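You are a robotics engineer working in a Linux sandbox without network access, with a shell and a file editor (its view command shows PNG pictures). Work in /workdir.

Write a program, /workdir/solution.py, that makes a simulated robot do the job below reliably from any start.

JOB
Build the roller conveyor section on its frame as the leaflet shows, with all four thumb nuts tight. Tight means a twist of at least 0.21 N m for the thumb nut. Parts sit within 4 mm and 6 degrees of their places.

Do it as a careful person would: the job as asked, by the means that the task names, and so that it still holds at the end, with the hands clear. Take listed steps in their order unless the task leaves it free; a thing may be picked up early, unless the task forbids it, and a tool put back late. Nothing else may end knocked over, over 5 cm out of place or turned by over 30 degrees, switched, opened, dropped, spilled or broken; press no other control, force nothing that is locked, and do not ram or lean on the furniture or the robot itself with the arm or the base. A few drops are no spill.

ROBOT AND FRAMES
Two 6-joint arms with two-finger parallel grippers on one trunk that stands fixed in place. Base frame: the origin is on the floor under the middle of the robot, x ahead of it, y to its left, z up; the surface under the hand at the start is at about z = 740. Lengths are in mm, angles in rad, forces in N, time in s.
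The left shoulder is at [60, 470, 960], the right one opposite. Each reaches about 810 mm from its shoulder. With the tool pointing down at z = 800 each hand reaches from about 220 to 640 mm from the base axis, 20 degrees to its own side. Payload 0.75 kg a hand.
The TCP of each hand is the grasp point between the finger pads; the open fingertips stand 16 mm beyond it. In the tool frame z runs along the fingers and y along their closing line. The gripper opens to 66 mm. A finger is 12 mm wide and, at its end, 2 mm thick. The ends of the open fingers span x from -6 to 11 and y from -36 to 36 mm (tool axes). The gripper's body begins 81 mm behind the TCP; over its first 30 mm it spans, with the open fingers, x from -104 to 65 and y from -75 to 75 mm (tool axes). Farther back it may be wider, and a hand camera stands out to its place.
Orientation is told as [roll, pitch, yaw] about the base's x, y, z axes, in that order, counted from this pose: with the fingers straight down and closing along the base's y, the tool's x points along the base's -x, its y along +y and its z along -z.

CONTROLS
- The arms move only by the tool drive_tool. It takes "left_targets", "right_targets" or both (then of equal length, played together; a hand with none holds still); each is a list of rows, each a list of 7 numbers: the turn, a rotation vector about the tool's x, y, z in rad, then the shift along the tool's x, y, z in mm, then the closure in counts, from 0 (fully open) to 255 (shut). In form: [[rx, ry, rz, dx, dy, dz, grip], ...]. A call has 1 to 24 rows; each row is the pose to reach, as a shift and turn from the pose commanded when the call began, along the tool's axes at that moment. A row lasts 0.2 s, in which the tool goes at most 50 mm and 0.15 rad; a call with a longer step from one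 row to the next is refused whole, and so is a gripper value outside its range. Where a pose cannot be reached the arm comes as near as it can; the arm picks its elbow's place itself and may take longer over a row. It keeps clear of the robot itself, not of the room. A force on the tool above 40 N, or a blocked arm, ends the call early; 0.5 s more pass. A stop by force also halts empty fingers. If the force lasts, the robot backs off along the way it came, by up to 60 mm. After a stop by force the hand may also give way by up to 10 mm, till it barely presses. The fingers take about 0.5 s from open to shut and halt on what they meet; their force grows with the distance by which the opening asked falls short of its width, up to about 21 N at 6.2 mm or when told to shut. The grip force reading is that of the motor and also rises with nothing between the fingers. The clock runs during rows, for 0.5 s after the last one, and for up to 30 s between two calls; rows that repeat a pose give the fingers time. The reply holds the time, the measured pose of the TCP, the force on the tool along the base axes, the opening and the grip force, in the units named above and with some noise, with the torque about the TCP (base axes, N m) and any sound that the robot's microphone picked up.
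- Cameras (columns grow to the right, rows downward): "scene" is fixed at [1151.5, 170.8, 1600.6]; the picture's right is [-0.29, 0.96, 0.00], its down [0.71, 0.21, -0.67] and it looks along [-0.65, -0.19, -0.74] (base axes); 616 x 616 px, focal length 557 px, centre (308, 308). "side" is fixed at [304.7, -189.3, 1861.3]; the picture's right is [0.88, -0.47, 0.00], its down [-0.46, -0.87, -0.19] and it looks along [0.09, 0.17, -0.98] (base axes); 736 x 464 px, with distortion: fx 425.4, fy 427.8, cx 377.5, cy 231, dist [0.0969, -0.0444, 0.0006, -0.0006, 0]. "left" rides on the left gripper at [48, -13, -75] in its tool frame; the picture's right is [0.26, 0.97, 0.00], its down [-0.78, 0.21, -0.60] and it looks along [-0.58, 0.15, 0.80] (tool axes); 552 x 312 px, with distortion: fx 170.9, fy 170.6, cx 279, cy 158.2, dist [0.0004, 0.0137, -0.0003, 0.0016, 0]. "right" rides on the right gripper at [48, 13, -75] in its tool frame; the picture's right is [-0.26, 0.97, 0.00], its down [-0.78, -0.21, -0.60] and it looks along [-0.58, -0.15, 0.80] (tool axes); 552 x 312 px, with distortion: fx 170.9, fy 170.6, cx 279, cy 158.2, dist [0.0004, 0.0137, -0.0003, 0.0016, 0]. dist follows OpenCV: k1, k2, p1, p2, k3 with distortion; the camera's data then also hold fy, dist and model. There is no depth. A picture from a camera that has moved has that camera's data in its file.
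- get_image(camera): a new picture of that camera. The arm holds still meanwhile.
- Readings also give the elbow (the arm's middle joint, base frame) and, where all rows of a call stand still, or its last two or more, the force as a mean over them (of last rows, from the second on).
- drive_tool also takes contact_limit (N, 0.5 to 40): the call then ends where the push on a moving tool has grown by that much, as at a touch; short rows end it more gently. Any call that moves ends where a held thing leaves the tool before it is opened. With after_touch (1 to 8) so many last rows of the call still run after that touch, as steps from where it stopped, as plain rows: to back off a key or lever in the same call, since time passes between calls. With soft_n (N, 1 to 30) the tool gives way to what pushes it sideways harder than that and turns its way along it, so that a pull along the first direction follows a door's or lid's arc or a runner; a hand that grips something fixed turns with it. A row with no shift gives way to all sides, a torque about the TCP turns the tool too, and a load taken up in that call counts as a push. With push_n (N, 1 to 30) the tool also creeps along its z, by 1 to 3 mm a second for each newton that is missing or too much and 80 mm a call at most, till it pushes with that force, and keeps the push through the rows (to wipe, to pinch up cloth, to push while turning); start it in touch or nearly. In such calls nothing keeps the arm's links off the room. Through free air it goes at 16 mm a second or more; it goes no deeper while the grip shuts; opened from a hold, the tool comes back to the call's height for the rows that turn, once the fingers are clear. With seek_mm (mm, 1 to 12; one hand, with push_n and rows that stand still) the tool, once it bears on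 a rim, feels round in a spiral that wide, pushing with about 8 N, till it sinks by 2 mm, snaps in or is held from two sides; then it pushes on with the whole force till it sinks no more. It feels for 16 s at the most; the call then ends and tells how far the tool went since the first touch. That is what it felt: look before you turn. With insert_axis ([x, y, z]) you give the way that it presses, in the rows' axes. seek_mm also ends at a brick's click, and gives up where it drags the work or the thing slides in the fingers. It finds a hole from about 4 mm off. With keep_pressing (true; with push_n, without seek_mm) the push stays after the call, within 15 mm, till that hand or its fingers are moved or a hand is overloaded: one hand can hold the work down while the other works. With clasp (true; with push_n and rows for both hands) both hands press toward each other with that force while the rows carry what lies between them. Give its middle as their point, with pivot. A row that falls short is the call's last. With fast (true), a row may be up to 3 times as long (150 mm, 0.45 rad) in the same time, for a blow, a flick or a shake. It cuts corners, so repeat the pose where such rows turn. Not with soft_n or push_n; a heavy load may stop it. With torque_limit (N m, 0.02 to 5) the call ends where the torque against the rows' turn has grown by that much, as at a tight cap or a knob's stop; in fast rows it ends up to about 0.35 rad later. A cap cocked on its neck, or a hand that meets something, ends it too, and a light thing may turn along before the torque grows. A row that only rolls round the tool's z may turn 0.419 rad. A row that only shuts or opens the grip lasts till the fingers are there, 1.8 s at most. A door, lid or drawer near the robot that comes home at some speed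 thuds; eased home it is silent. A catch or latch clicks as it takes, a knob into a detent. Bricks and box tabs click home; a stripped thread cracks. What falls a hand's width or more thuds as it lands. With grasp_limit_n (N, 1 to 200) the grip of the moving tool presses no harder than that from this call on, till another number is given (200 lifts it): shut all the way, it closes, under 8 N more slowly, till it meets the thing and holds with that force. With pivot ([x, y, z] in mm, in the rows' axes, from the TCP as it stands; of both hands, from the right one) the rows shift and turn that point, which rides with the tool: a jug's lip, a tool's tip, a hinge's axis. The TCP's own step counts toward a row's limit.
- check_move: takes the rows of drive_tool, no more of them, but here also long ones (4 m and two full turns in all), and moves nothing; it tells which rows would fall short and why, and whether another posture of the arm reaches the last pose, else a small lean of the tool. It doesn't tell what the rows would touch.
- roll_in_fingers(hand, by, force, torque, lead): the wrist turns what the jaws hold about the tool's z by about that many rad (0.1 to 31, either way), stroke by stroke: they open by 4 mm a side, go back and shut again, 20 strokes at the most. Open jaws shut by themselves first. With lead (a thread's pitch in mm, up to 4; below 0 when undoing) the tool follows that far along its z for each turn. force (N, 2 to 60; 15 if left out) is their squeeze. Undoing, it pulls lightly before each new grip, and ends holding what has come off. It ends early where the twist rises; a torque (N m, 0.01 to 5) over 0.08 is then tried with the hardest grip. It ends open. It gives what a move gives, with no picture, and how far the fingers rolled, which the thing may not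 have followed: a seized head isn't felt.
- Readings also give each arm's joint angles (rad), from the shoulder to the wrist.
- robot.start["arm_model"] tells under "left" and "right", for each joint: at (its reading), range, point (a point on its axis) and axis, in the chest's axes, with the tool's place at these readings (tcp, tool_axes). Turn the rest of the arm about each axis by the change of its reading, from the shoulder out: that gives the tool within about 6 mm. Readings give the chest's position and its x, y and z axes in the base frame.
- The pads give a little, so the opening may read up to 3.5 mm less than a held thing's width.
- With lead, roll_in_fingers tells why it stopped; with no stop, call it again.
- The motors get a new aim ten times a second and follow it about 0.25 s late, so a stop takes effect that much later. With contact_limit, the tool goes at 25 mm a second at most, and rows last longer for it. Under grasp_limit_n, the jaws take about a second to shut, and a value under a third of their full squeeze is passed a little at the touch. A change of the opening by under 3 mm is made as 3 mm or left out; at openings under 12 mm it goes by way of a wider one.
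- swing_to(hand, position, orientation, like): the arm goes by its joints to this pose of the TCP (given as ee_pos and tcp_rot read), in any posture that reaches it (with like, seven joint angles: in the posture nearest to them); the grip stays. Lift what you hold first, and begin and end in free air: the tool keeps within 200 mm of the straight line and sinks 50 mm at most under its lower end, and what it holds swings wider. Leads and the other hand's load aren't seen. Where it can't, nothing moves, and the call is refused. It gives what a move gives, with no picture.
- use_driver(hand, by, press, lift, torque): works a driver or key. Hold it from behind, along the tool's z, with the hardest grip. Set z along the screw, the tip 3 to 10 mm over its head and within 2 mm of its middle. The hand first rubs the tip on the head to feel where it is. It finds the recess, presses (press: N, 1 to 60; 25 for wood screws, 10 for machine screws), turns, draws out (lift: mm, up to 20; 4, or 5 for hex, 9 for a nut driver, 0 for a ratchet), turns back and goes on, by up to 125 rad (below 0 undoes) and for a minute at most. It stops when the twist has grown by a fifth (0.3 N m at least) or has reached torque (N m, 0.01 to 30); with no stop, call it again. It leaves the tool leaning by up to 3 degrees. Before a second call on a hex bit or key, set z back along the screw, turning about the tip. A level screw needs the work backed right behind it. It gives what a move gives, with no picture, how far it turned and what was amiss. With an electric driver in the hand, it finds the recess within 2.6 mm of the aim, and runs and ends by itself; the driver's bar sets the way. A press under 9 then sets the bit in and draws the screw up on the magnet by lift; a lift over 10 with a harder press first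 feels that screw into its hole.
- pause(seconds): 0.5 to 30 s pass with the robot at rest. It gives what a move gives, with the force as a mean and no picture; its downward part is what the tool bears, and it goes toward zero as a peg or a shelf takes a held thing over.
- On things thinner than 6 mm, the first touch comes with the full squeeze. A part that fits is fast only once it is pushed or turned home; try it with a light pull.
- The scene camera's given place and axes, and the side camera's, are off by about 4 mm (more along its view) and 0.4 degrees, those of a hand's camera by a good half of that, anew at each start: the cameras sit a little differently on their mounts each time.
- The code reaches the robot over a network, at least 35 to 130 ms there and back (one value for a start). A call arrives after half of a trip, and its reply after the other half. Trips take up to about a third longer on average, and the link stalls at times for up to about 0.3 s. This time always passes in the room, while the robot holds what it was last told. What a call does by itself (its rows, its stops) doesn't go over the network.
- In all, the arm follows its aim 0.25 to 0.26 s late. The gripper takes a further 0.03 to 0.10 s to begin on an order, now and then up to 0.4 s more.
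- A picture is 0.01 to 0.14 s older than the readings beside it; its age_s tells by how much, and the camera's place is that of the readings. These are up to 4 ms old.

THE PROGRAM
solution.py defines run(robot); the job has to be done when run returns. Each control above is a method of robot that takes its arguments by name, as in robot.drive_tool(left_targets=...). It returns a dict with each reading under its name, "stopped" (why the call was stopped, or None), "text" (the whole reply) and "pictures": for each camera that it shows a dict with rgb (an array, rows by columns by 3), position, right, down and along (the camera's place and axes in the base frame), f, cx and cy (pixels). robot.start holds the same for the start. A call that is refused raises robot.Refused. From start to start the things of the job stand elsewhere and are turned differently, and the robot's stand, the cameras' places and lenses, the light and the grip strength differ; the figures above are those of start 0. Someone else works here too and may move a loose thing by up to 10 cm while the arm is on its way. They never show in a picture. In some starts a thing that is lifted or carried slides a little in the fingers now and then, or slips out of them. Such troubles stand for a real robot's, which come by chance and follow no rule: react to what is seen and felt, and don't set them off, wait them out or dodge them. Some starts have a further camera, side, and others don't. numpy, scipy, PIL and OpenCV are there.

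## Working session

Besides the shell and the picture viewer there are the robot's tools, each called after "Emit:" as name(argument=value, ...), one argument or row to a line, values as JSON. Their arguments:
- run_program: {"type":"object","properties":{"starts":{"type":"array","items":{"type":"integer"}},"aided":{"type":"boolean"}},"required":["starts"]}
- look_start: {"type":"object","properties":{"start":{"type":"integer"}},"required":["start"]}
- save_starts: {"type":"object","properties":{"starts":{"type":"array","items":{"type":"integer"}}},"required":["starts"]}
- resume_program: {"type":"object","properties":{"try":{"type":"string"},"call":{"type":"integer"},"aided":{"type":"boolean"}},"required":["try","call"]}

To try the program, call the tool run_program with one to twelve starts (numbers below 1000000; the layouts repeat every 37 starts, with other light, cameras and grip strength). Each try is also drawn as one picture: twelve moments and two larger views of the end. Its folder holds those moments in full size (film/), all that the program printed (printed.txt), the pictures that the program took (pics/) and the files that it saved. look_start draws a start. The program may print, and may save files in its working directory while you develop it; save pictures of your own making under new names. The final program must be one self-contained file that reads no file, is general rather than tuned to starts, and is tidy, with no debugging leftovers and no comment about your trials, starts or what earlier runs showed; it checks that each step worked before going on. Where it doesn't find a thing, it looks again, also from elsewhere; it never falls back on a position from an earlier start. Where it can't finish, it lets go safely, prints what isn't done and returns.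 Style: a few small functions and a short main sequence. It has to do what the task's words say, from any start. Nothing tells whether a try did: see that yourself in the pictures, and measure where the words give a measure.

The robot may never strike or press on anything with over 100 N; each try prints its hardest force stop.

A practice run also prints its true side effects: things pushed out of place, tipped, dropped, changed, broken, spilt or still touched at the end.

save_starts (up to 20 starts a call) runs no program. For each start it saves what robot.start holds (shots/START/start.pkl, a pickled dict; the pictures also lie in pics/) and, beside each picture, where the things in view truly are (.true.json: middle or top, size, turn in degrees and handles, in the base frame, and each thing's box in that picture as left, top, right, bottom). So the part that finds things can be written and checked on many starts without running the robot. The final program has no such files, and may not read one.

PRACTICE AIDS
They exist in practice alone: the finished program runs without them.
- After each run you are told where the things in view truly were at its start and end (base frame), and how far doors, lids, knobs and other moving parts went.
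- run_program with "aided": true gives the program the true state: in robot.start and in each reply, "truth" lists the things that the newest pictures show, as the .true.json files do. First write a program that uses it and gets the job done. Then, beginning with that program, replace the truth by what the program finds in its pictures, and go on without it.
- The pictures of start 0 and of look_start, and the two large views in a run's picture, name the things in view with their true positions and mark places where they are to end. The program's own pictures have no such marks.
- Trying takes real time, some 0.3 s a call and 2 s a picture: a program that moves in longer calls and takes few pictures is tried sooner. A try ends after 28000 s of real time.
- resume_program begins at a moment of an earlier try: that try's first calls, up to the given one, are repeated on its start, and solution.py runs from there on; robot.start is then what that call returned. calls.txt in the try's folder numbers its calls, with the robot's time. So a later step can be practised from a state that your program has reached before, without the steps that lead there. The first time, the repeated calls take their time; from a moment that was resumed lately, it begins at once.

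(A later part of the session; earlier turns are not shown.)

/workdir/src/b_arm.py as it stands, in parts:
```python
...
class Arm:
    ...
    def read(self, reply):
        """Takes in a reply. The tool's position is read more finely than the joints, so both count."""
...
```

```bash
cd /workdir/runs/040_start46; python3 - <<'EOF'
import cv2,glob,numpy as np
fs=sorted(glob.glob('o*.jpg'))
print([f[1:5] for f in fs if int(f[1:5])>560])
ims=[cv2.imread('o%04d.jpg'%n) for n in (776,808,837,942)]
print(ims[0].shape)
c=[cv2.resize(im[120:300,290:510],None,fx=3,fy=3,interpolation=cv2.INTER_CUBIC) for im in ims]
cv2.imwrite('/workdir/v/g.png',np.vstack([np.hstack(c[:2]),np.hstack(c[2:])]))
EOF
ls pics | wc -l; ls pics | tr '\n' ' '
```

```text
['0575', '0578', '0581', '0590', '0670', '0674', '0677', '0685', '0761', '0764', '0767', '0776', '0804', '0808', '0833', '0837', '0861', '0865', '0888', '0901', '0903', '0905', '0907', '0909', '0911', '0913', '0915', '0918', '0920', '0922', '0924', '0926', '0930', '0933', '0942', '0966', '0971', '0987', '0989', '0991', '0993', '0995', '0997', '0999', '1001', '1003', '1006', '1008', '1010', '1012', '1014', '1017', '1019', '1021', '1023', '1025', '1028', '1030', '1032', '1034', '1036', '1039', '1044', '1046', '1048', '1050', '1052', '1054', '1056', '1058', '1060', '1063', '1065', '1067', '1069', '1071', '1075', '1078', '1081', '1101']
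(452, 800, 3)
342
000_left.json 000_left.png 000_right.json 000_right.png 000_scene.json 000_scene.png 000_side.json 000_side.png 005_left.json 005_left.png 007_left.json 007_left.png 010_left.json 010_left.png 015_left.json 015_left.png 019_left.json 019_left.png 023_left.json 023_left.png 027_left.json 027_left.png 031_right.json 031_right.png 033_right.json 033_right.png 038_right.json 038_right.png 042_right.json 042_right.png 046_right.json 046_right.png 050_right.json 050_right.png 054_left.json 054_left.png 056_left.json 056_left.png 059_left.json 059_left.png 061_left.json 061_left.png 064_left.json 064_left.png 068_right.json 068_right.png 070_right.json 070_right.png 073_right.json 073_right.png 075_right.json 075_right.png 078_right.json 078_right.png 081_right.json 081_right.png 086_right.json 086_right.png 1005_left.json 1005_left.png 1030_left.json 1030_left.png 1035_left.json 1035_left.png 1051_left.json 1051_left.png 1053_left.json 1053_left.png 1055_left.json 1055_left.png 1057_left.json 1057_left.png 1059_left.json 1059_left.png 105_left.json 105_left.png 1061_left.json 1061_left.png 1063_left.json 1063_left.png 1065_left.json 1065_left.png 1067_left.json 1067_left.png 1071_right.json 1071_right.png 1073_right.json 1073_right.png 1075_right.json 1075_right.png 1077_right.json 1077_right.png 1079_right.json 1079_right.png 1082_left.json 1082_left.png 1084_left.json 1084_left.png 1086_left.json 1086_left.png 1088_left.json 1088_left.png 1090_left.json 1090_left.png 1093_right.json 1093_right.png 1095_right.json 1095_right.png 1097_right.json 1097_right.png 1099_right.json 1099_right.png 109_left.json 109_left.png 1101_right.json 1101_right.png 1104_right.json 1104_right.png 1109_left.json 1109_left.png 1111_left.json 1111_left.png 1113_left.json 1113_left.png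 1115_left.json 1115_left.png 1117_left.json 1117_left.png 1119_left.json 1119_left.png 1121_left.json 1121_left.png 1123_left.json 1123_left.png 1125_left.json 1125_left.png 1129_right.json 1129_right.png 1131_right.json 1131_right.png 1133_right.json 1133_right.png 1135_right.json 1135_right.png 1137_right.json 1137_right.png 1141_left.json 1141_left.png 1144_left.json 1144_left.png 1147_right.json 1147_right.png 1167_left.json 1167_left.png 131_right.json 131_right.png 134_right.json 134_right.png 153_left.json 153_left.png 156_left.json 156_left.png 174_left.json 174_left.png 177_left.json 177_left.png 180_right.json 180_right.png 201_left.json 201_left.png 205_left.json 205_left.png 211_left.json 211_left.png 221_right.json 221_right.png 222_left.json 222_left.png 236_left.json 236_left.png 239_left.json 239_left.png 242_left.json 242_left.png 252_right.json 252_right.png 253_left.json 253_left.png 266_left.json 266_left.png 270_left.json 270_left.png 274_left.json 274_left.png 283_right.json 283_right.png 284_left.json 284_left.png 300_left.json 300_left.png 304_left.json 304_left.png 309_left.json 309_left.png 319_right.json 319_right.png 320_left.json 320_left.png 331_left.json 331_left.png 335_left.json 335_left.png 338_left.json 338_left.png 348_right.json 348_right.png 349_left.json 349_left.png 365_left.json 365_left.png 368_left.json 368_left.png 371_left.json 371_left.png 381_right.json 381_right.png 382_left.json 382_left.png 395_left.json 395_left.png 399_right.json 399_right.png 404_right.json 404_right.png 413_left.json 413_left.png 414_right.json 414_right.png 432_left.json 432_left.png 436_right.json 436_right.png 440_right.json 440_right.png 450_left.json 450_left.png 451_right.json 451_right.png 466_left.json 466_left.png 468_left.json 468_left.png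 471_left.json 471_left.png 474_right.json 474_right.png 499_left.json 499_left.png 503_right.json 503_right.png 507_right.json 507_right.png 517_left.json 517_left.png 518_right.json 518_right.png 536_left.json 536_left.png 540_right.json 540_right.png 544_right.json 544_right.png 553_right.json 553_right.png 628_right.json 628_right.png 631_right.json 631_right.png 634_right.json 634_right.png 644_right.json 644_right.png 726_right.json 726_right.png 730_left.json 730_left.png 733_left.json 733_left.png 741_left.json 741_left.png 819_left.json 819_left.png 822_left.json 822_left.png 825_left.json 825_left.png 835_left.json 835_left.png 863_left.json 863_left.png 868_left.json 868_left.png 893_left.json 893_left.png 897_left.json 897_left.png 922_left.json 922_left.png 926_left.json 926_left.png 950_left.json 950_left.png 963_left.json 963_left.png 965_left.json 965_left.png 967_left.json 967_left.png 969_left.json 969_left.png 971_left.json 971_left.png 974_left.json 974_left.png 976_left.json 976_left.png 978_left.json 978_left.png 981_right.json 981_right.png 983_right.json 983_right.png 985_right.json 985_right.png 987_right.json 987_right.png 989_right.json 989_right.png 993_left.json 993_left.png 996_left.json 996_left.png 
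```

View /workdir/v/g.png

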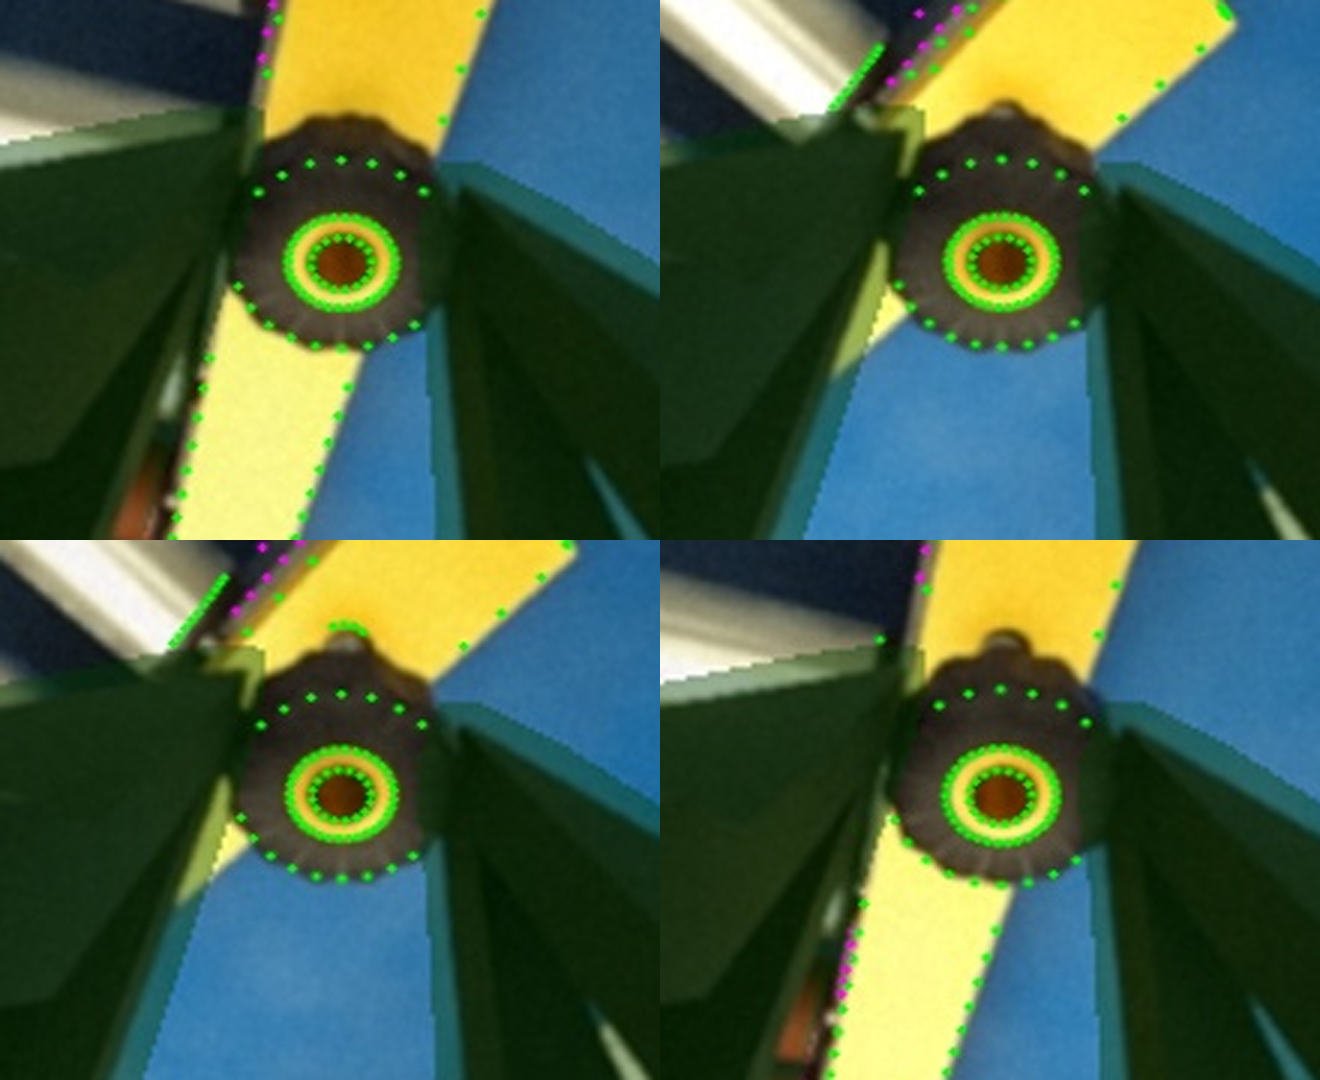

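```bash
cd /workdir/runs; python3 - <<'EOF'
import glob,re,numpy as np
for d in sorted(glob.glob('03[5-9]_*')+glob.glob('040_*')):
    try: L=open(d+'/log.txt').read().split('\n')
    except: continue
    nut=False; cur=None; out=[]
    for l in L:
        w=l.split()
        if len(w)<2: continue
        if w[1]=='FIT': nut='thumb' in l; cum=np.zeros(3); arm=[x for x in w if x in('left','right')][0]; where=re.findall(r'\[([^\]]*)\]',l)[0]
        if not nut: continue
        v=[np.array(x.split(),float) for x in re.findall(r'\[([^\]]*)\]',l)]
        if w[1]=='held': cum=cum+v[0][3:]; cur=dict(n=w[0],held=v[0],cum=cum.copy(),t=[],arm=arm,where=where); out.append(cur)
        if w[1]=='line' and cur: cur['elbow']=w[-1]
        if w[1]=='touch' and cur is not None: cur['t'].append(v[1])
    for c in out:
        t=np.array(c['t'])
        if len(t)<3: continue
        print(d[4:],c['n'],c['arm'][0],c['where'].split(),c.get('elbow'),'held',c['held'][[1,3,4,5]],'ref',t[:2,2],'n',len(t),'last',t[-1])
EOF
```

```text
start38 574 r ['-89.', '-110.'] 1.91 held [-0.   0.2 -0.1 -0.3] ref [8.9 8.7] n 3 last [-0.1  0.4  6.2]
start38 654 r ['89.', '-110.'] 1.16 held [ 0.   0.4 -0.2 -4.5] ref [ 9.8 10.4] n 7 last [0.3 2.5 8.2]
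start38 734 l ['-89.', '110.'] 1.20 held [ 0.   0.7  0.  -1.7] ref [6.5 7.1] n 6 last [-0.2 -1.7  4.7]
start38 859 l ['89.', '110.'] 0.97 held [ 0.   1.9  0.  -1.2] ref [7.1 7.7] n 6 last [ 0.2 -2.1  4.9]
start39 544 r ['-89.', '-110.'] 2.03 held [ 0.   0.3 -0.1 -1.6] ref [6.8 7.5] n 16 last [-0.1  2.6  3.5]
start39 631 r ['89.', '-110.'] 1.38 held [ 0.   0.4  0.  -0.9] ref [8.4 8.1] n 4 last [-0.6  0.9  5.7]
start39 735 l ['-89.', '110.'] 1.30 held [ 0.   1.5 -0.  -0.4] ref [8.2 8. ] n 5 last [-0.1 -1.4  5.3]
start39 859 l ['89.', '110.'] 1.02 held [ 0.   0.8 -0.1 -0.1] ref [8.4 8.5] n 3 last [-0.3 -1.   6.2]
start42 571 r ['-89.', '-110.'] 1.74 held [ 0.   1.4  0.1 -1.5] ref [7.9 8.3] n 5 last [-0.2  1.9  5.6]
start42 654 r ['89.', '-110.'] 1.03 held [-0.   0.5 -0.1 -0.6] ref [8.  8.6] n 3 last [-0.3  0.8  5.8]
start42 738 l ['-89.', '110.'] 1.74 held [ 0.   0.8 -0.1 -1.1] ref [7.9 7.8] n 9 last [-1.7  0.9  5.3]
start42 827 l ['89.', '110.'] 1.05 held [ 0.   1.  -0.2 -1.2] ref [7.9 8.2] n 3 last [-0.2 -1.3  5.4]
start44 487 r ['-89.', '-110.'] 2.04 held [ 0.   0.8  0.1 -0.6] ref [7.7 7.9] n 10 last [-3.  -0.2  4.7]
start44 642 r ['89.', '-110.'] 1.41 held [ 0.   1.4  0.1 -1.2] ref [8.1 7.7] n 5 last [-1.2  1.7  5.6]
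start44 735 l ['-89.', '110.'] 1.31 held [ 0.   3.7  0.8 -5.8] ref [3.8 3.8] n 18 last [-0.9 -2.8  3.8]
start44 766 l ['-89.', '110.'] 1.31 held [ 0.  -0.1 -0.1 -0. ] ref [4.2 4. ] n 3 last [2.  1.6 2.1]
start45 537 r ['-89.', '-110.'] 2.06 held [ 0.   1.2  0.1 -1.9] ref [5.9 5.2] n 5 last [-0.1  1.4  3.2]
start45 618 r ['89.', '-110.'] 1.42 held [-0.   0.1 -0.1  0. ] ref [8.6 8.8] n 3 last [-0.2 -0.4  6. ]
start45 703 l ['-89.', '110.'] 1.32 held [-0.   0.5  0.1 -0.7] ref [7.4 7.3] n 4 last [-0.  -0.8  4.6]
start45 821 l ['89.', '110.'] 1.01 held [ 0.   1.8  0.3 -1.3] ref [7.7 6.8] n 9 last [-0.  -2.4  4.2]
start46 502 r ['-89.', '-110.'] 1.90 held [ 0.   1.3 -0.5 -0.5] ref [6.5 6. ] n 5 last [ 0.5 -0.1  3.1]
start46 590 r ['89.', '-110.'] 1.23 held [-0.   0.4 -0.3 -0.1] ref [7.6 8. ] n 3 last [-0.2  0.9  5.3]
start46 685 l ['-89.', '110.'] 1.53 held [ 0.   2.6 -0.  -1.2] ref [6.8 7.1] n 5 last [-0.2 -1.8  4.4]
start46 776 l ['89.', '110.'] 0.75 held [-0.   3.8  0.9 -4.7] ref [3.9 4.2] n 18 last [ 2.1 -0.2  4. ]
start46 808 l ['89.', '110.'] 0.77 held [ 0.  -0.   0.  -0.2] ref [3.8 4.1] n 18 last [-2.4 -1.3  5.9]
start46 837 l ['89.', '110.'] 0.75 held [ 0.   0.4  0.1 -2.5] ref [3.6 3.5] n 18 last [-1.7 -3.2  5.6]
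start46 865 l ['89.', '110.'] 0.77 held [ 0.   0.3  0.  -2.4] ref [3.5 3.1] n 18 last [3.  1.1 3.3]
start46 942 l ['89.', '110.'] 0.74 held [ 0.   1.9  0.3 -2.3] ref [3.5 6.8] n 18 last [-2.9  0.5  3.3]
start46 971 l ['89.', '110.'] 1.10 held [11.5 12.1  0.6  1.3] ref [5.6 6.3] n 3 last [0.9 1.3 6.1]
```

```bash
cd /workdir/runs/040_start44; awk '$1>=766 && $1<=830' log.txt | cut -c1-260; awk '$1>=800 && $1<=826' forces.txt | cut -c1-170; echo; awk '$1>=487 && $1<=570' log.txt | cut -c1-160 | head -40
```

```text
766 slip? (0.60 38) (0.63 40) [ 0.   0.2 -0.  -0.1 -0.1  0. ] [-0.  -2.9  0.   1.   0.1 -0.9]
766 held (0.62 39) [ 0.   0.   0.  -0.1 -0.1 -0. ] [0.1 0.1 0.1 0.4 0.1 0.6]
767 line [ 0.  -0.5 17.6] 1.31
768 touch [0.  5.5] [2.3 5.5 4.2]
769 touch [ 0.  -5.5] [-2.3 -6.9  4. ]
770 touch [0.  0.7] [2.  1.6 2.1]
771 stroke 6.99 -0.02 27.90 [-0.9  4.3  2.1] False
779 stroke 5.90 -0.03 28.40 [ 1.3 -0.9  8.6] False
785 stroke 4.81 0.03 28.60 [0.9 0.4 5.8] False
796 stroke 3.72 0.02 28.20 [0.6 0.3 6.5] False
802 stroke 2.63 -0.01 28.20 [ 1.2 -0.2  5.8] False
808 stroke 1.54 0.00 28.40 [0.8 0.4 3.5] False
815 TRUTH steel roller [380.  -9. 780.] -90.00 90
815 TRUTH steel roller [ 380. -159.  780.] 90.00 90
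815 TRUTH steel roller [380.  41. 780.] -90.00 90
815 TRUTH end stop [ 380. -246.  791.] -90.00 0
815 stroke 0.45 -0.01 28.80 [ 1.6 -0.   2. ] False
821 TRUTH steel roller [ 399. -122.  787.] 49.00 93
821 TRUTH steel roller [426. -88. 794.] 82.00 97
821 TRUTH steel roller [ 329. -186.  780.] 39.00 89
821 TRUTH brake roller [ 292. -219.  782.] -169.00 91
821 TRUTH steel roller [477. -51. 781.] -136.00 89
821 TRUTH brake roller [ 365. -150.  780.] 42.00 89
821 TRUTH end stop [ 265. -244.  790.] -137.00 1
821 TRUTH guide bar [309. -69. 820.] -142.00 3
821 TRUTH guide bar [ 437. -206.  798.] -138.00 1
821 TRUTH thumb nut [ 235. -150.  810.] 150.00 1
821 TRUTH thumb nut [ 355. -281.  813.] 173.00 1
821 TRUTH conveyor frame [ 377. -141.  777.] -137.00 1
821 STOP drive_tool stopped in row 11 (left hand): the force on the tool passed its limit at 119 N (the readin
821 SOUND heard: thud
821 stroke 0 0.04 25.70 [24.1 -3.5 65.1] True
822 TRUTH guide bar [307. -62. 812.] -146.00 16
823 TRUTH thumb nut [235. -15. 458.] -140.00 163
823 SOUND heard: thud
824 TRUTH thumb nut [201. -24.  54.] -35.00 0
824 SOUND heard: thud
829 TRUTH guide bar [307. -62. 809.] -145.00 18
800 drive l 2 p [289.  10. 826.] F [ 1. -1.  4.] M [0.2 0.1 0. ] w 38.1 q [ 1.12  0.7   1.31 -0.04  1.12  2.74]
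801 drive l 3 p [289.  10. 826.] F [-4.  7.  0.] M [-0.2 -0.2 -0. ] w 28.2 q [ 1.12  0.7   1.31 -0.04  1.12  2.74]
802 drive l 14 p [289.  10. 827.] F [-3.  4. -1.] M [-0.1 -0.1 -0. ] w 28.2 q [ 1.12  0.69  1.31 -0.04  1.12 -2.74]
803 drive l 2 p [289.  10. 827.] F [ 2. -4.  0.] M [ 0.2  0.1 -0. ] w 28.2 q [ 1.12  0.69  1.31 -0.03  1.12 -2.74]
804 drive l 3 p [289.  10. 828.] F [ 0. -1. -0.] M [ 0.2  0.  -0. ] w 38.3 q [ 1.12  0.69  1.31 -0.03  1.12 -2.74]
805 drive l 14 p [290.  10. 828.] F [ 2. -2.  0.] M [ 0.2  0.  -0. ] w 38.3 q [ 1.12  0.69  1.31 -0.03  1.12  2.74]
806 drive l 2 p [288.  11. 824.] F [ 2. -3.  3.] M [0.2 0.2 0. ] w 38.3 q [ 1.12  0.69  1.32 -0.04  1.1   2.75]
807 drive l 3 p [288.  10. 825.] F [-6.  7. -2.] M [-0.2 -0.2 -0. ] w 28.4 q [ 1.12  0.69  1.32 -0.04  1.11  2.74]
808 drive l 14 p [289.  11. 825.] F [-1.  2. -0.] M [0.2 0.1 0. ] w 28.4 q [ 1.12  0.69  1.32 -0.04  1.11 -2.73]
809 drive l 2 p [288.  11. 826.] F [-4.  6. -2.] M [-0.2 -0.2 -0. ] w 28.4 q [ 1.12  0.69  1.32 -0.04  1.11 -2.74]
810 drive l 3 p [288.  10. 826.] F [ 2. -3. -0.] M [ 0.3  0.  -0. ] w 38.5 q [ 1.12  0.69  1.32 -0.04  1.11 -2.74]
811 drive l 14 p [289.  11. 827.] F [-2.  5. -1.] M [ 0.  0. -0.] w 38.5 q [ 1.12  0.69  1.31 -0.04  1.12  2.74]
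812 drive l 2 p [289.  10. 824.] F [ 2. -3.  4.] M [0.2 0.1 0. ] w 38.5 q [ 1.12  0.7   1.31 -0.04  1.11  2.74]
813 drive l 2 p [288.  10. 822.] F [ 5. -8. -4.] M [-0.1  0.1  0. ] w 38.5 q [ 1.13  0.7   1.32 -0.04  1.1   2.74]
814 drive l 3 p [287.  10. 823.] F [ 1. -4.  1.] M [0.2 0.1 0. ] w 29.0 q [ 1.13  0.7   1.32 -0.04  1.1   2.74]
815 drive l 14 p [290.  10. 824.] F [ 2. -4. -0.] M [0.2 0.  0. ] w 28.8 q [ 1.12  0.7   1.32 -0.04  1.1  -2.74]
816 drive l 2 p [290.  10. 824.] F [ 1. -4.  0.] M [ 0.3  0.1 -0. ] w 28.8 q [ 1.12  0.7   1.32 -0.04  1.1  -2.75]
817 drive l 3 p [290.  10. 824.] F [ 1. -3. -0.] M [ 0.3  0.  -0. ] w 37.8 q [ 1.12  0.7   1.32 -0.04  1.1  -2.75]
818 drive l 14 p [289.  10. 824.] F [ 1. -3. -0.] M [ 0.2  0.  -0. ] w 37.8 q [ 1.12  0.7   1.32 -0.04  1.1   2.74]
819 drive l 2 p [288.  10. 822.] F [ 1. -1.  4.] M [-0.1 -0.2 -0. ] w 37.8 q [ 1.12  0.7   1.32 -0.03  1.1   2.74]
820 drive l 3 p [288.  10. 822.] F [-2.  2. -0.] M [ 0.2  0.  -0. ] w 29.3 q [ 1.12  0.7   1.32 -0.03  1.1   2.74]
821 drive l 14 p [311.   8. 887.] F [ 1. -0. -4.] M [0.2 0.2 0. ] w 25.7 q [ 1.09  0.59  1.29 -0.06  1.14 -1.25]
822 drive l 2 p [312.   4. 907.] F [ 0.  0. -5.] M [-0.1  0.   0. ] w 25.7 q [ 1.1   0.55  1.29 -0.06  1.13 -1.24]
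823 drive l 3 p [312.   1. 929.] F [ 4. -7. -3.] M [0.1 0.2 0. ] w 37.6 q [ 1.1   0.51  1.29 -0.07  1.13 -1.23]
824 drive l 6 p [312.  -1. 930.] F [ 3. -6. -2.] M [ 0.2  0.1 -0. ] w 37.6 q [ 1.1   0.51  1.29 -0.07  1.13  0.98]
825 drive l 4 p [290.   1. 877.] F [ 1. -0.  3.] M [-0.2 -0.1 -0. ] w 37.6 q [ 1.13  0.61  1.29 -0.05  1.15  1.01]
826 drive l 2 p [290.   8. 853.] F [-0. -0.  2.] M [-0.2 -0.2 -0. ] w 37.6 q [ 1.12  0.65  1.3  -0.04  1.16  1.  ]

487 slip? (0.50 31) (0.52 32) [-0.  -1.7  0.   0.1  0.1 -0.1] [ 0.1  2.9 -0.   1.1 -0.2 -1.1]
487 held (0.48 30) [-0.   0.   0.   0.8  0.1 -0.6] [0.1 0.1 0.1 0.6 0.2 0.8]
488 line [-0.5  0.2 18.9] 2.04
489 touch [0.  5.5] [1.1 7.9 7.7]
490 touch [ 0.  -5.5] [ 1.3 -5.9  7.9]
491 touch [-1.2 -1. ] [-0.8  0.3  7.5]
492 TRUTH steel roller [383. -59. 780.] 90.00 90
492 TRUTH steel roller [384.  -8. 780.] -90.00 90
492 TRUTH steel roller [ 383. -159.  780.] 90.00 90
492 TRUTH brake roller [ 385. -209.  780.] 90.00 90
492 TRUTH brake roller [ 383. -108.  780.] 90.00 90
492 TRUTH end stop [ 384. -245.  791.] -90.00 0
492 TRUTH guide bar [295. -93. 796.] -90.00 0
492 TRUTH guide bar [472. -92. 796.] -90.00 0
492 TRUTH conveyor frame [383. -93. 777.] -90.00 0
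492 touch [ 0.  -1.1] [ 0.9 -0.2  7.6]
493 touch [-1.4 -2.6] [-1.3 -1.5  7.6]
494 touch [-0.2  0.4] [0.3 2.6 7.3]
495 touch [-0.1 -2.9] [ 1.3 -2.4  7.2]
496 touch [ 0.1 -0.1] [0.4 1.2 6.9]
497 touch [-0.7 -2.2] [ 0.6 -1.7  7.2]
498 touch [-2.9  0. ] [-3.  -0.2  4.7]
499 stroke 6.81 0.08 28.20 [-3.3 -3.6  3.8] False
505 TRUTH steel roller [384.  42. 780.] -90.00 90
505 stroke 5.71 0.02 27.90 [-2.   1.9  6.4] False
511 stroke 4.62 -0.02 27.70 [-2.   1.6  5.2] False
517 stroke 3.53 0.02 27.50 [-2.   1.   2.9] False
524 stroke 2.44 -0.01 27.70 [-2.1  0.8  2.1] False
531 stroke 1.35 0.02 27.70 [-2.2  1.2  1.3] False
538 stroke 0.27 0.04 27.10 [-1.5  1.6  0.6] False
544 stroke 0 0.05 27.90 [-2.7  0.6 -1.4] False
550 TRUTH guide bar [293. -95. 796.] -90.00 0
550 stroke 0 0.06 27.50 [-2.8  1.7 -1.6] False
556 stroke 0 -0.00 27.10 [-1.1  1.6 -0.9] False
562 TROUBLE a thumb nut does not run down its stud
```

```bash
cd /workdir; cp solution.py fallback.py; sed -n '818,823p' runs/040_start44/calls.txt; awk '$1>=562 && $1<=735' runs/040_start44/log.txt | grep -v seated | cut -c1-220 | head -70; cat > exp3.py <<'EOF'
import numpy as np
def show(r,tag):
    T=[t for t in r.get('truth') or [] if t['name'] in('thumb nut','guide bar','conveyor frame')]
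    print(tag,'F',r['left_wrist_force'],'M',r['left_moment'],'w',r['left_gripper_width'],'q6',r['left_joint angles'][6],r.get('stopped'),[l for l in r['text'].split('\n') if 'heard' in l])
    print('    ',[(t['name'][:5],[int(c) for c in t['centre']],t.get('yaw'),t.get('tilt')) for t in T])
def run(robot):
    show(robot.start,'start')
    print(robot.start.get('truth'))
    for k in range(14):
        r=robot.drive_tool(left_targets=[[0,0,0.39,0,0,0,255]])
        show(r,k)
        if r['stopped'] or abs(r['left_moment'][2])>0.4: break
EOF
cat > solution.py <<'EOF'
import sys
sys.path.insert(0,'/workdir')
from exp3 import run
EOF
```

```text
818 1384.4 s drive_tool
819 1385.3 s drive_tool
820 1386.5 s drive_tool
821 1389.9 s drive_tool
822 1390.9 s drive_tool
823 1392.0 s drive_tool
562 TROUBLE a thumb nut does not run down its stud
595 FIT thumb nut [ -89. -110.] right 3.3 0.00 [ 0.   0.  11.5]
598 sight thumb nut 0.68 [-0.  -0.   0.  -0.3  1.3 -0. ]
601 still thumb nut 0.50 [ 0.  -0.  -0.  -0.3  0.5  0. ]
604 stroke 0 0.10 28.20 [-0.   0.4 -0.7] False
610 STOP drive_tool stopped in row 13 (right hand): the torque grew by the amount asked; the commanded pose is
610 stroke 0 -0.20 27.90 [-0.7  0.3 -1.2] True
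621 tighten [0.   0.14 0.15 0.19 0.23 0.24 0.39 0.43] 0.05
628 FIT thumb nut [  89. -110.] right 2.1 0.00 [ 0.   0.  11.5]
631 sight thumb nut 0.72 [ 0.   0.   0.  -0.2  0.3 -0.1]
634 still thumb nut 0.56 [-0.   0.   0.   0.3  0.1 -0.1]
642 slip? (0.56 35) (0.53 33) [-0.  -1.7 -0.   0.7  0.1 -0.5] [ 0.   2.8 -0.   0.8 -0.2 -0.9]
642 held (0.55 34) [-0.   0.   0.   1.4  0.1 -1.2] [0.1 0.1 0.1 0.5 0.2 0.7]
643 line [ 0.  -0.1 17.7] 1.41
644 touch [0.  5.5] [0.4 7.3 8.1]
645 touch [ 0.  -5.5] [ 0.3 -5.   7.7]
646 touch [-0.4 -1.2] [0.5 0.2 7.7]
647 touch [-1.5 -1.7] [-0.1 -1.   8. ]
648 TRUTH brake roller [ 381. -110.  780.] 90.00 90
648 touch [-1.8 -0.1] [-1.2  1.7  5.6]
649 stroke 6.75 0.05 28.60 [-2.  -2.1  4.5] False
655 stroke 5.66 0.01 28.40 [-0.9  0.7  4.9] False
661 stroke 4.57 0.02 28.20 [-0.5  1.1  5.3] False
667 stroke 3.49 0.06 28.60 [-0.9  1.   3.7] False
673 stroke 2.39 0.02 28.20 [-0.7  0.8  2.8] False
679 stroke 1.30 -0.01 28.80 [-1.   0.6  0.4] False
685 TRUTH brake roller [ 383. -211.  780.] 90.00 90
685 stroke 0.22 0.05 27.90 [-0.9  1.   0.3] False
691 STOP drive_tool stopped in row 6 (right hand): the torque grew by the amount asked; the commanded pose is 
691 stroke 0 -0.07 27.90 [-0.6 -2.8  0.3] True
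710 tighten [0.   0.13 0.1  0.17 0.23 0.23 0.27 0.27 0.21 0.11 0.32 0.35 0.37] 0.02
717 FIT thumb nut [-89. 110.] left 2.2 0.00 [ 0.   0.  11.5]
721 sight thumb nut 0.74 [-0.  -0.   0.  -0.2 -1.2 -0. ]
726 still thumb nut 0.58 [ 0.   0.   0.   0.3 -0.2 -0.1]
735 slip? (0.50 31) (0.60 38) [-0.  -0.4  0.   0.3 -0.  -0.9] [-0.   0.7 -0.   3.3  0.7 -4.7]
735 held (0.60 38) [-0.   0.   0.   3.7  0.8 -5.8] [0.1 0.1 0.1 0.4 0.1 0.6]
```

Emit:
resume_program(
  try="040_start44",
  call=820,
  aided=true,
)

```text
start 44: the program ran to its end; ended at 1397 s after 14 calls; force stops 0; side effects: lane nut1 is still touched; picture: runs/042_start44/film.png
truly, at the start (base frame, mm): steel roller middle [393.0, 295.0, 761.0], turned 0.0 degrees; steel roller middle [501.0, 295.0, 761.0], turned 180.0 degrees; steel roller middle [549.0, 295.0, 761.0], turned 0.0 degrees; brake roller middle [445.0, 295.0, 761.0], turned 0.0 degrees; steel roller middle [653.0, 295.0, 761.0], turned 0.0 degrees; brake roller middle [601.0, 295.0, 761.0], turned 0.0 degrees; end stop middle [570.0, -365.0, 789.0], turned -90.0 degrees; guide bar middle [561.0, -214.0, 748.0], turned 2.0 degrees; guide bar middle [498.0, -303.0, 748.0], turned 2.0 degrees; thumb nut middle [403.0, -142.0, 748.0], turned 174.0 degrees; thumb nut middle [340.0, 151.0, 748.0], turned -41.0 degrees; thumb nut middle [405.0, 64.0, 748.0], turned 120.0 degrees; thumb nut middle [357.0, -23.0, 748.0], turned -174.0 degrees; conveyor frame middle [550.0, 0.0, 777.0], turned -90.0 degrees
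truly, at the end (base frame, mm): steel roller middle [380.0, -59.0, 780.0], turned 90.0 degrees; steel roller middle [380.0, -9.0, 780.0], turned -90.0 degrees; steel roller middle [380.0, -160.0, 780.0], turned 90.0 degrees; brake roller middle [383.0, -210.0, 780.0], turned 90.0 degrees; steel roller middle [380.0, 41.0, 780.0], turned -90.0 degrees; brake roller middle [380.0, -109.0, 780.0], turned 90.0 degrees; end stop middle [381.0, -246.0, 791.0], turned -90.0 degrees; guide bar middle [293.0, -94.0, 796.0], turned -90.0 degrees; guide bar middle [472.0, -93.0, 796.0], turned -90.0 degrees; thumb nut middle [293.0, -204.0, 812.0], turned -126.0 degrees; thumb nut middle [297.0, 12.0, 820.0], turned -160.0 degrees; thumb nut middle [445.0, 529.0, 748.0], turned 151.0 degrees; thumb nut middle [471.0, -204.0, 812.0], turned -149.0 degrees; conveyor frame middle [382.0, -94.0, 777.0], turned -90.0 degrees
 0), ('thumb', [471, -204, 812], -149.0, 0), ('conve', [382, -94, 777], -90.0, 0)]
7 F [-0.8, 3.9, 4.1] M [0.36, 0.09, 0.01] w 28.6 q6 -0.377 None []
     [('guide', [293, -94, 796], -90.0, 0), ('guide', [472, -93, 796], -90.0, 0), ('thumb', [293, -204, 812], -126.0, 0), ('thumb', [290, 25, 820], -26.0, 39), ('thumb', [445, 529, 748], 151.0, 0), ('thumb', [471, -204, 812], -149.0, 0), ('conve', [382, -94, 777], -90.0, 0)]
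8 F [0.1, 2.6, -0.5] M [0.17, 0.09, 0.03] w 28.6 q6 -0.764 None []
     [('guide', [293, -94, 796], -90.0, 0), ('guide', [472, -93, 796], -90.0, 0), ('thumb', [293, -204, 812], -126.0, 0), ('thumb', [295, 22, 820], -48.0, 40), ('thumb', [445, 529, 748], 151.0, 0), ('thumb', [471, -204, 812], -149.0, 0), ('conve', [382, -94, 777], -90.0, 0)]
9 F [-2.3, 6.3, -1.5] M [-0.15, -0.08, 0.0] w 28.6 q6 -1.159 None []
     [('guide', [293, -94, 796], -90.0, 0), ('guide', [472, -93, 796], -90.0, 0), ('thumb', [293, -204, 812], -126.0, 0), ('thumb', [297, 21, 820], -71.0, 40), ('thumb', [445, 529, 748], 151.0, 0), ('thumb', [471, -204, 812], -149.0, 0), ('conve', [382, -94, 777], -90.0, 0)]
10 F [-0.4, 0.7, -0.9] M [0.0, -0.09, -0.02] w 28.6 q6 -1.553 None []
     [('guide', [293, -94, 796], -90.0, 0), ('guide', [472, -93, 796], -90.0, 0), ('thumb', [293, -204, 812], -126.0, 0), ('thumb', [298, 18, 820], -93.0, 40), ('thumb', [445, 529, 748], 151.0, 0), ('thumb', [471, -204, 812], -149.0, 0), ('conve', [382, -94, 777], -90.0, 0)]
11 F [0.4, 0.6, -1.2] M [0.16, 0.05, 0.01] w 28.6 q6 -1.939 None []
     [('guide', [293, -94, 796], -90.0, 0), ('guide', [472, -93, 796], -90.0, 0), ('thumb', [293, -204, 812], -126.0, 0), ('thumb', [299, 16, 820], -116.0, 40), ('thumb', [445, 529, 748], 151.0, 0), ('thumb', [471, -204, 812], -149.0, 0), ('conve', [382, -94, 777], -90.0, 0)]
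12 F [0.3, 0.3, -0.8] M [-0.12, -0.13, -0.04] w 28.6 q6 -2.327 None []
     [('guide', [293, -94, 796], -90.0, 0), ('guide', [472, -93, 796], -90.0, 0), ('thumb', [293, -204, 812], -126.0, 0), ('thumb', [298, 13, 820], -138.0, 40), ('thumb', [445, 529, 748], 151.0, 0), ('thumb', [471, -204, 812], -149.0, 0), ('conve', [382, -94, 777], -90.0, 0)]
13 F [0.1, 1.0, -1.4] M [-0.15, -0.14, 0.02] w 28.6 q6 -2.716 None []
     [('guide', [293, -94, 796], -90.0, 0), ('guide', [472, -93, 796], -90.0, 0), ('thumb', [293, -204, 812], -126.0, 0), ('thumb', [297, 12, 820], -160.0, 40), ('thumb', [445, 529, 748], 151.0, 0), ('thumb', [471, -204, 812], -149.0, 0), ('conve', [382, -94, 777], -90.0, 0)]
```

```bash
cd /workdir/runs; python3 - <<'EOF'
import glob,re,numpy as np
rows=[];turns=[]
for d in sorted(glob.glob('03[5-9]_*')+glob.glob('040_*')):
    try: L=open(d+'/log.txt').read().split('\n')
    except: continue
    for l in L:
        w=l.split()
        if len(w)<2: continue
        if w[1]=='FIT': name=w[2]+w[3]; st=[]
        if w[1]=='line': el=float(w[-1])
        v=[np.array(x.split(),float) for x in re.findall(r'\[([^\]]*)\]',l)] if w[1] in('lower','stroke') else 0
        if w[1]=='lower' and w[2].startswith('-5'): rows.append((el,v[0][2],name))
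        if w[1]=='stroke': st.append(float(w[2]))
        if w[1]=='STOP' and 'torque' in l: row=int(re.findall(r'row (\d+)',l)[0]); turns.append((d[4:],w[0],round((7.5-st[0])/1.25*6.283+5.49*(len(st)-1)+row*.393,1)) if st else None)
R=np.array([r[:2] for r in rows])
for lo,hi in ((0,.7),(.7,.8),(.8,.9),(.9,1.1),(1.1,1.4),(1.4,1.8),(1.8,3)):
    m=(R[:,0]>=lo)&(R[:,0]<hi)
    if m.any(): print(lo,hi,m.sum(),'felt z mean %.1f sd %.1f'%(R[m,1].mean(),R[m,1].std()))
print(turns)
EOF
cd 040_start46; awk '$1>=780 && $1<=790' forces.txt; cd ../040_start45;  awk '$1>=619 && $1<=628' forces.txt
```

```text
780 drive l 2 p [472.  72. 845.] F [-13.  12.  -0.] M [-0.1 -0.  -0. ] w 28.2 q [ 0.78  0.94  0.77 -0.03  1.44 -0.74]
781 drive l 2 p [472.  71. 846.] F [-18.  17.  -0.] M [-0.2 -0.3 -0. ] w 28.2 q [ 0.78  0.96  0.75 -0.03  1.46 -0.75]
782 drive l 9 p [472.  76. 832.] F [ 10. -10.  12.] M [ 0.3  0.2 -0. ] w 28.2 q [ 0.77  0.94  0.82 -0.03  1.39 -0.75]
783 drive l 10 p [472.  65. 832.] F [10. -8. 12.] M [0.4 0.3 0. ] w 28.2 q [ 0.79  0.98  0.74 -0.03  1.42 -0.74]
784 drive l 9 p [472.  71. 832.] F [ 4. -4. 11.] M [0.3 0.2 0. ] w 28.2 q [ 0.78  0.96  0.79 -0.03  1.4  -0.74]
785 drive l 9 p [470.  70. 832.] F [ 3. -1. 10.] M [0.2 0.3 0. ] w 28.2 q [ 0.78  0.96  0.79 -0.03  1.4  -0.74]
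786 drive l 9 p [471.  73. 832.] F [ 1. -1.  8.] M [0.3 0.2 0. ] w 28.2 q [ 0.78  0.94  0.82 -0.03  1.39 -0.74]
787 drive l 9 p [472.  69. 832.] F [ 7. -6. 10.] M [ 0.3  0.3 -0. ] w 28.2 q [ 0.78  0.96  0.78 -0.03  1.41 -0.74]
788 drive l 9 p [475.  71. 832.] F [ 4. -5. 10.] M [0.2 0.4 0. ] w 28.2 q [ 0.78  0.96  0.78 -0.03  1.41 -0.75]
789 drive l 9 p [470.  71. 832.] F [ 9. -8. 12.] M [0.2 0.3 0. ] w 28.2 q [ 0.78  0.95  0.8  -0.03  1.4  -0.74]
790 drive l 9 p [474.  71. 832.] F [ 11. -11.  14.] M [0.3 0.3 0. ] w 28.2 q [ 0.78  0.96  0.78 -0.03  1.41 -0.74]
619 drive r 3 p [ 474. -202.  841.] F [4. 2. 5.] M [-0.2  0.3 -0. ] w 28.1 q [ 0.6   0.6   1.42 -0.06  1.09 -0.95]
620 drive r 2 p [ 475. -202.  840.] F [-7. -4.  2.] M [-0.   0.1 -0. ] w 28.1 q [ 0.6   0.61  1.42 -0.07  1.1  -0.95]
621 drive r 9 p [ 476. -194.  831.] F [ 3.  2. 14.] M [-0.3  0.4 -0. ] w 28.1 q [ 0.61  0.63  1.41 -0.07  1.06 -0.94]
622 drive r 9 p [ 477. -207.  832.] F [ 0. -0. 13.] M [-0.1  0.4 -0. ] w 28.1 q [ 0.58  0.61  1.45 -0.06  1.05 -0.96]
623 drive r 9 p [ 475. -202.  829.] F [-2. -2. 10.] M [-0.2  0.3 -0. ] w 28.1 q [ 0.6   0.62  1.44 -0.07  1.05 -0.96]
624 drive r 10 p [ 475. -202.  828.] F [ 5.  2. 12.] M [-0.2  0.3 -0. ] w 28.1 q [ 0.6   0.62  1.44 -0.07  1.05  2.74]
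625 drive r 2 p [ 474. -202.  828.] F [-5. -3. -3.] M [ 0.2 -0.2 -0. ] w 28.1 q [ 0.6   0.62  1.44 -0.07  1.05  2.74]
626 drive r 3 p [ 475. -202.  828.] F [-4. -3. -3.] M [ 0.2 -0.2  0. ] w 38.2 q [ 0.6   0.62  1.44 -0.07  1.05  2.74]
627 drive r 14 p [ 476. -202.  829.] F [-2.  0.  0.] M [-0.1 -0.   0. ] w 38.2 q [ 0.6   0.62  1.44 -0.07  1.05 -2.74]
628 drive r 2 p [ 475. -202.  829.] F [-10.  -6.   1.] M [0.1 0.  0. ] w 38.2 q [ 0.6   0.62  1.43 -0.06  1.06 -2.75]Traceback (most recent call last):
  File "<stdin>", line 12, in <module>
IndexError: list index out of range
```

```bash
cd /workdir/runs; python3 - <<'EOF'
import glob,re,numpy as np
rows=[];turns=[]
for d in sorted(glob.glob('03[5-9]_*')+glob.glob('040_*')):
    try: L=open(d+'/log.txt').read().split('\n')
    except: continue
    st=[];el=1
    for l in L:
        w=l.split()
        if len(w)<3: continue
        if w[1]=='FIT': name=w[2]+w[3]; st=[]
        if w[1]=='line':
            try: el=float(w[-1])
            except: pass
        v=[np.array(x.split(),float) for x in re.findall(r'\[([^\]]*)\]',l)] if w[1] in('lower','stroke') else 0
        if w[1]=='lower' and w[2].startswith('-5') and v: rows.append((el,v[0][2],name))
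        if w[1]=='stroke': st.append(float(w[2]))
        if w[1]=='STOP' and 'torque' in l and st: row=int(re.findall(r'row (\d+)',l)[0]); turns.append((d[9:],w[0],round((7.5-st[0])/1.25*6.283+5.49*(len(st)-1)+row*.393,1)))
R=np.array([r[:2] for r in rows])
for lo,hi in ((0,.7),(.7,.8),(.8,.9),(.9,1.1),(1.1,1.4),(1.4,1.8),(1.8,3)):
    m=(R[:,0]>=lo)&(R[:,0]<hi)
    if m.any(): print(lo,hi,m.sum(),'felt z mean %.1f sd %.1f'%(R[m,1].mean(),R[m,1].std()))
print(turns)
EOF
```

```text
0 0.7 4 felt z mean -0.7 sd 0.2
0.7 0.8 7 felt z mean -0.8 sd 0.6
0.8 0.9 10 felt z mean -0.5 sd 0.7
0.9 1.1 7 felt z mean -1.2 sd 1.4
1.1 1.4 11 felt z mean -0.7 sd 0.4
1.4 1.8 16 felt z mean -0.8 sd 0.7
1.8 3 1 felt z mean -0.3 sd 0.0
[('4', '1024', 41.4), ('4', '1000', 39.0), ('39', '595', 38.8), ('39', '646', 5.7), ('40', '583', 39.2), ('40', '667', 39.0), ('40', '759', 39.1), ('40', '887', 39.1), ('42', '627', 39.0), ('42', '719', 39.3), ('42', '819', 42.1), ('38', '621', 39.2), ('38', '705', 39.1), ('38', '786', 39.1), ('38', '905', 39.1), ('39', '601', 39.2), ('39', '693', 39.1), ('39', '791', 39.1), ('39', '912', 39.1), ('42', '622', 39.0), ('42', '702', 38.9), ('42', '793', 38.6), ('42', '875', 39.1), ('44', '610', 42.8), ('44', '691', 39.1), ('45', '589', 39.1), ('45', '666', 39.0), ('45', '750', 38.4), ('45', '875', 39.2), ('46', '553', 39.1), ('46', '638', 38.9), ('46', '736', 39.1)]
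```

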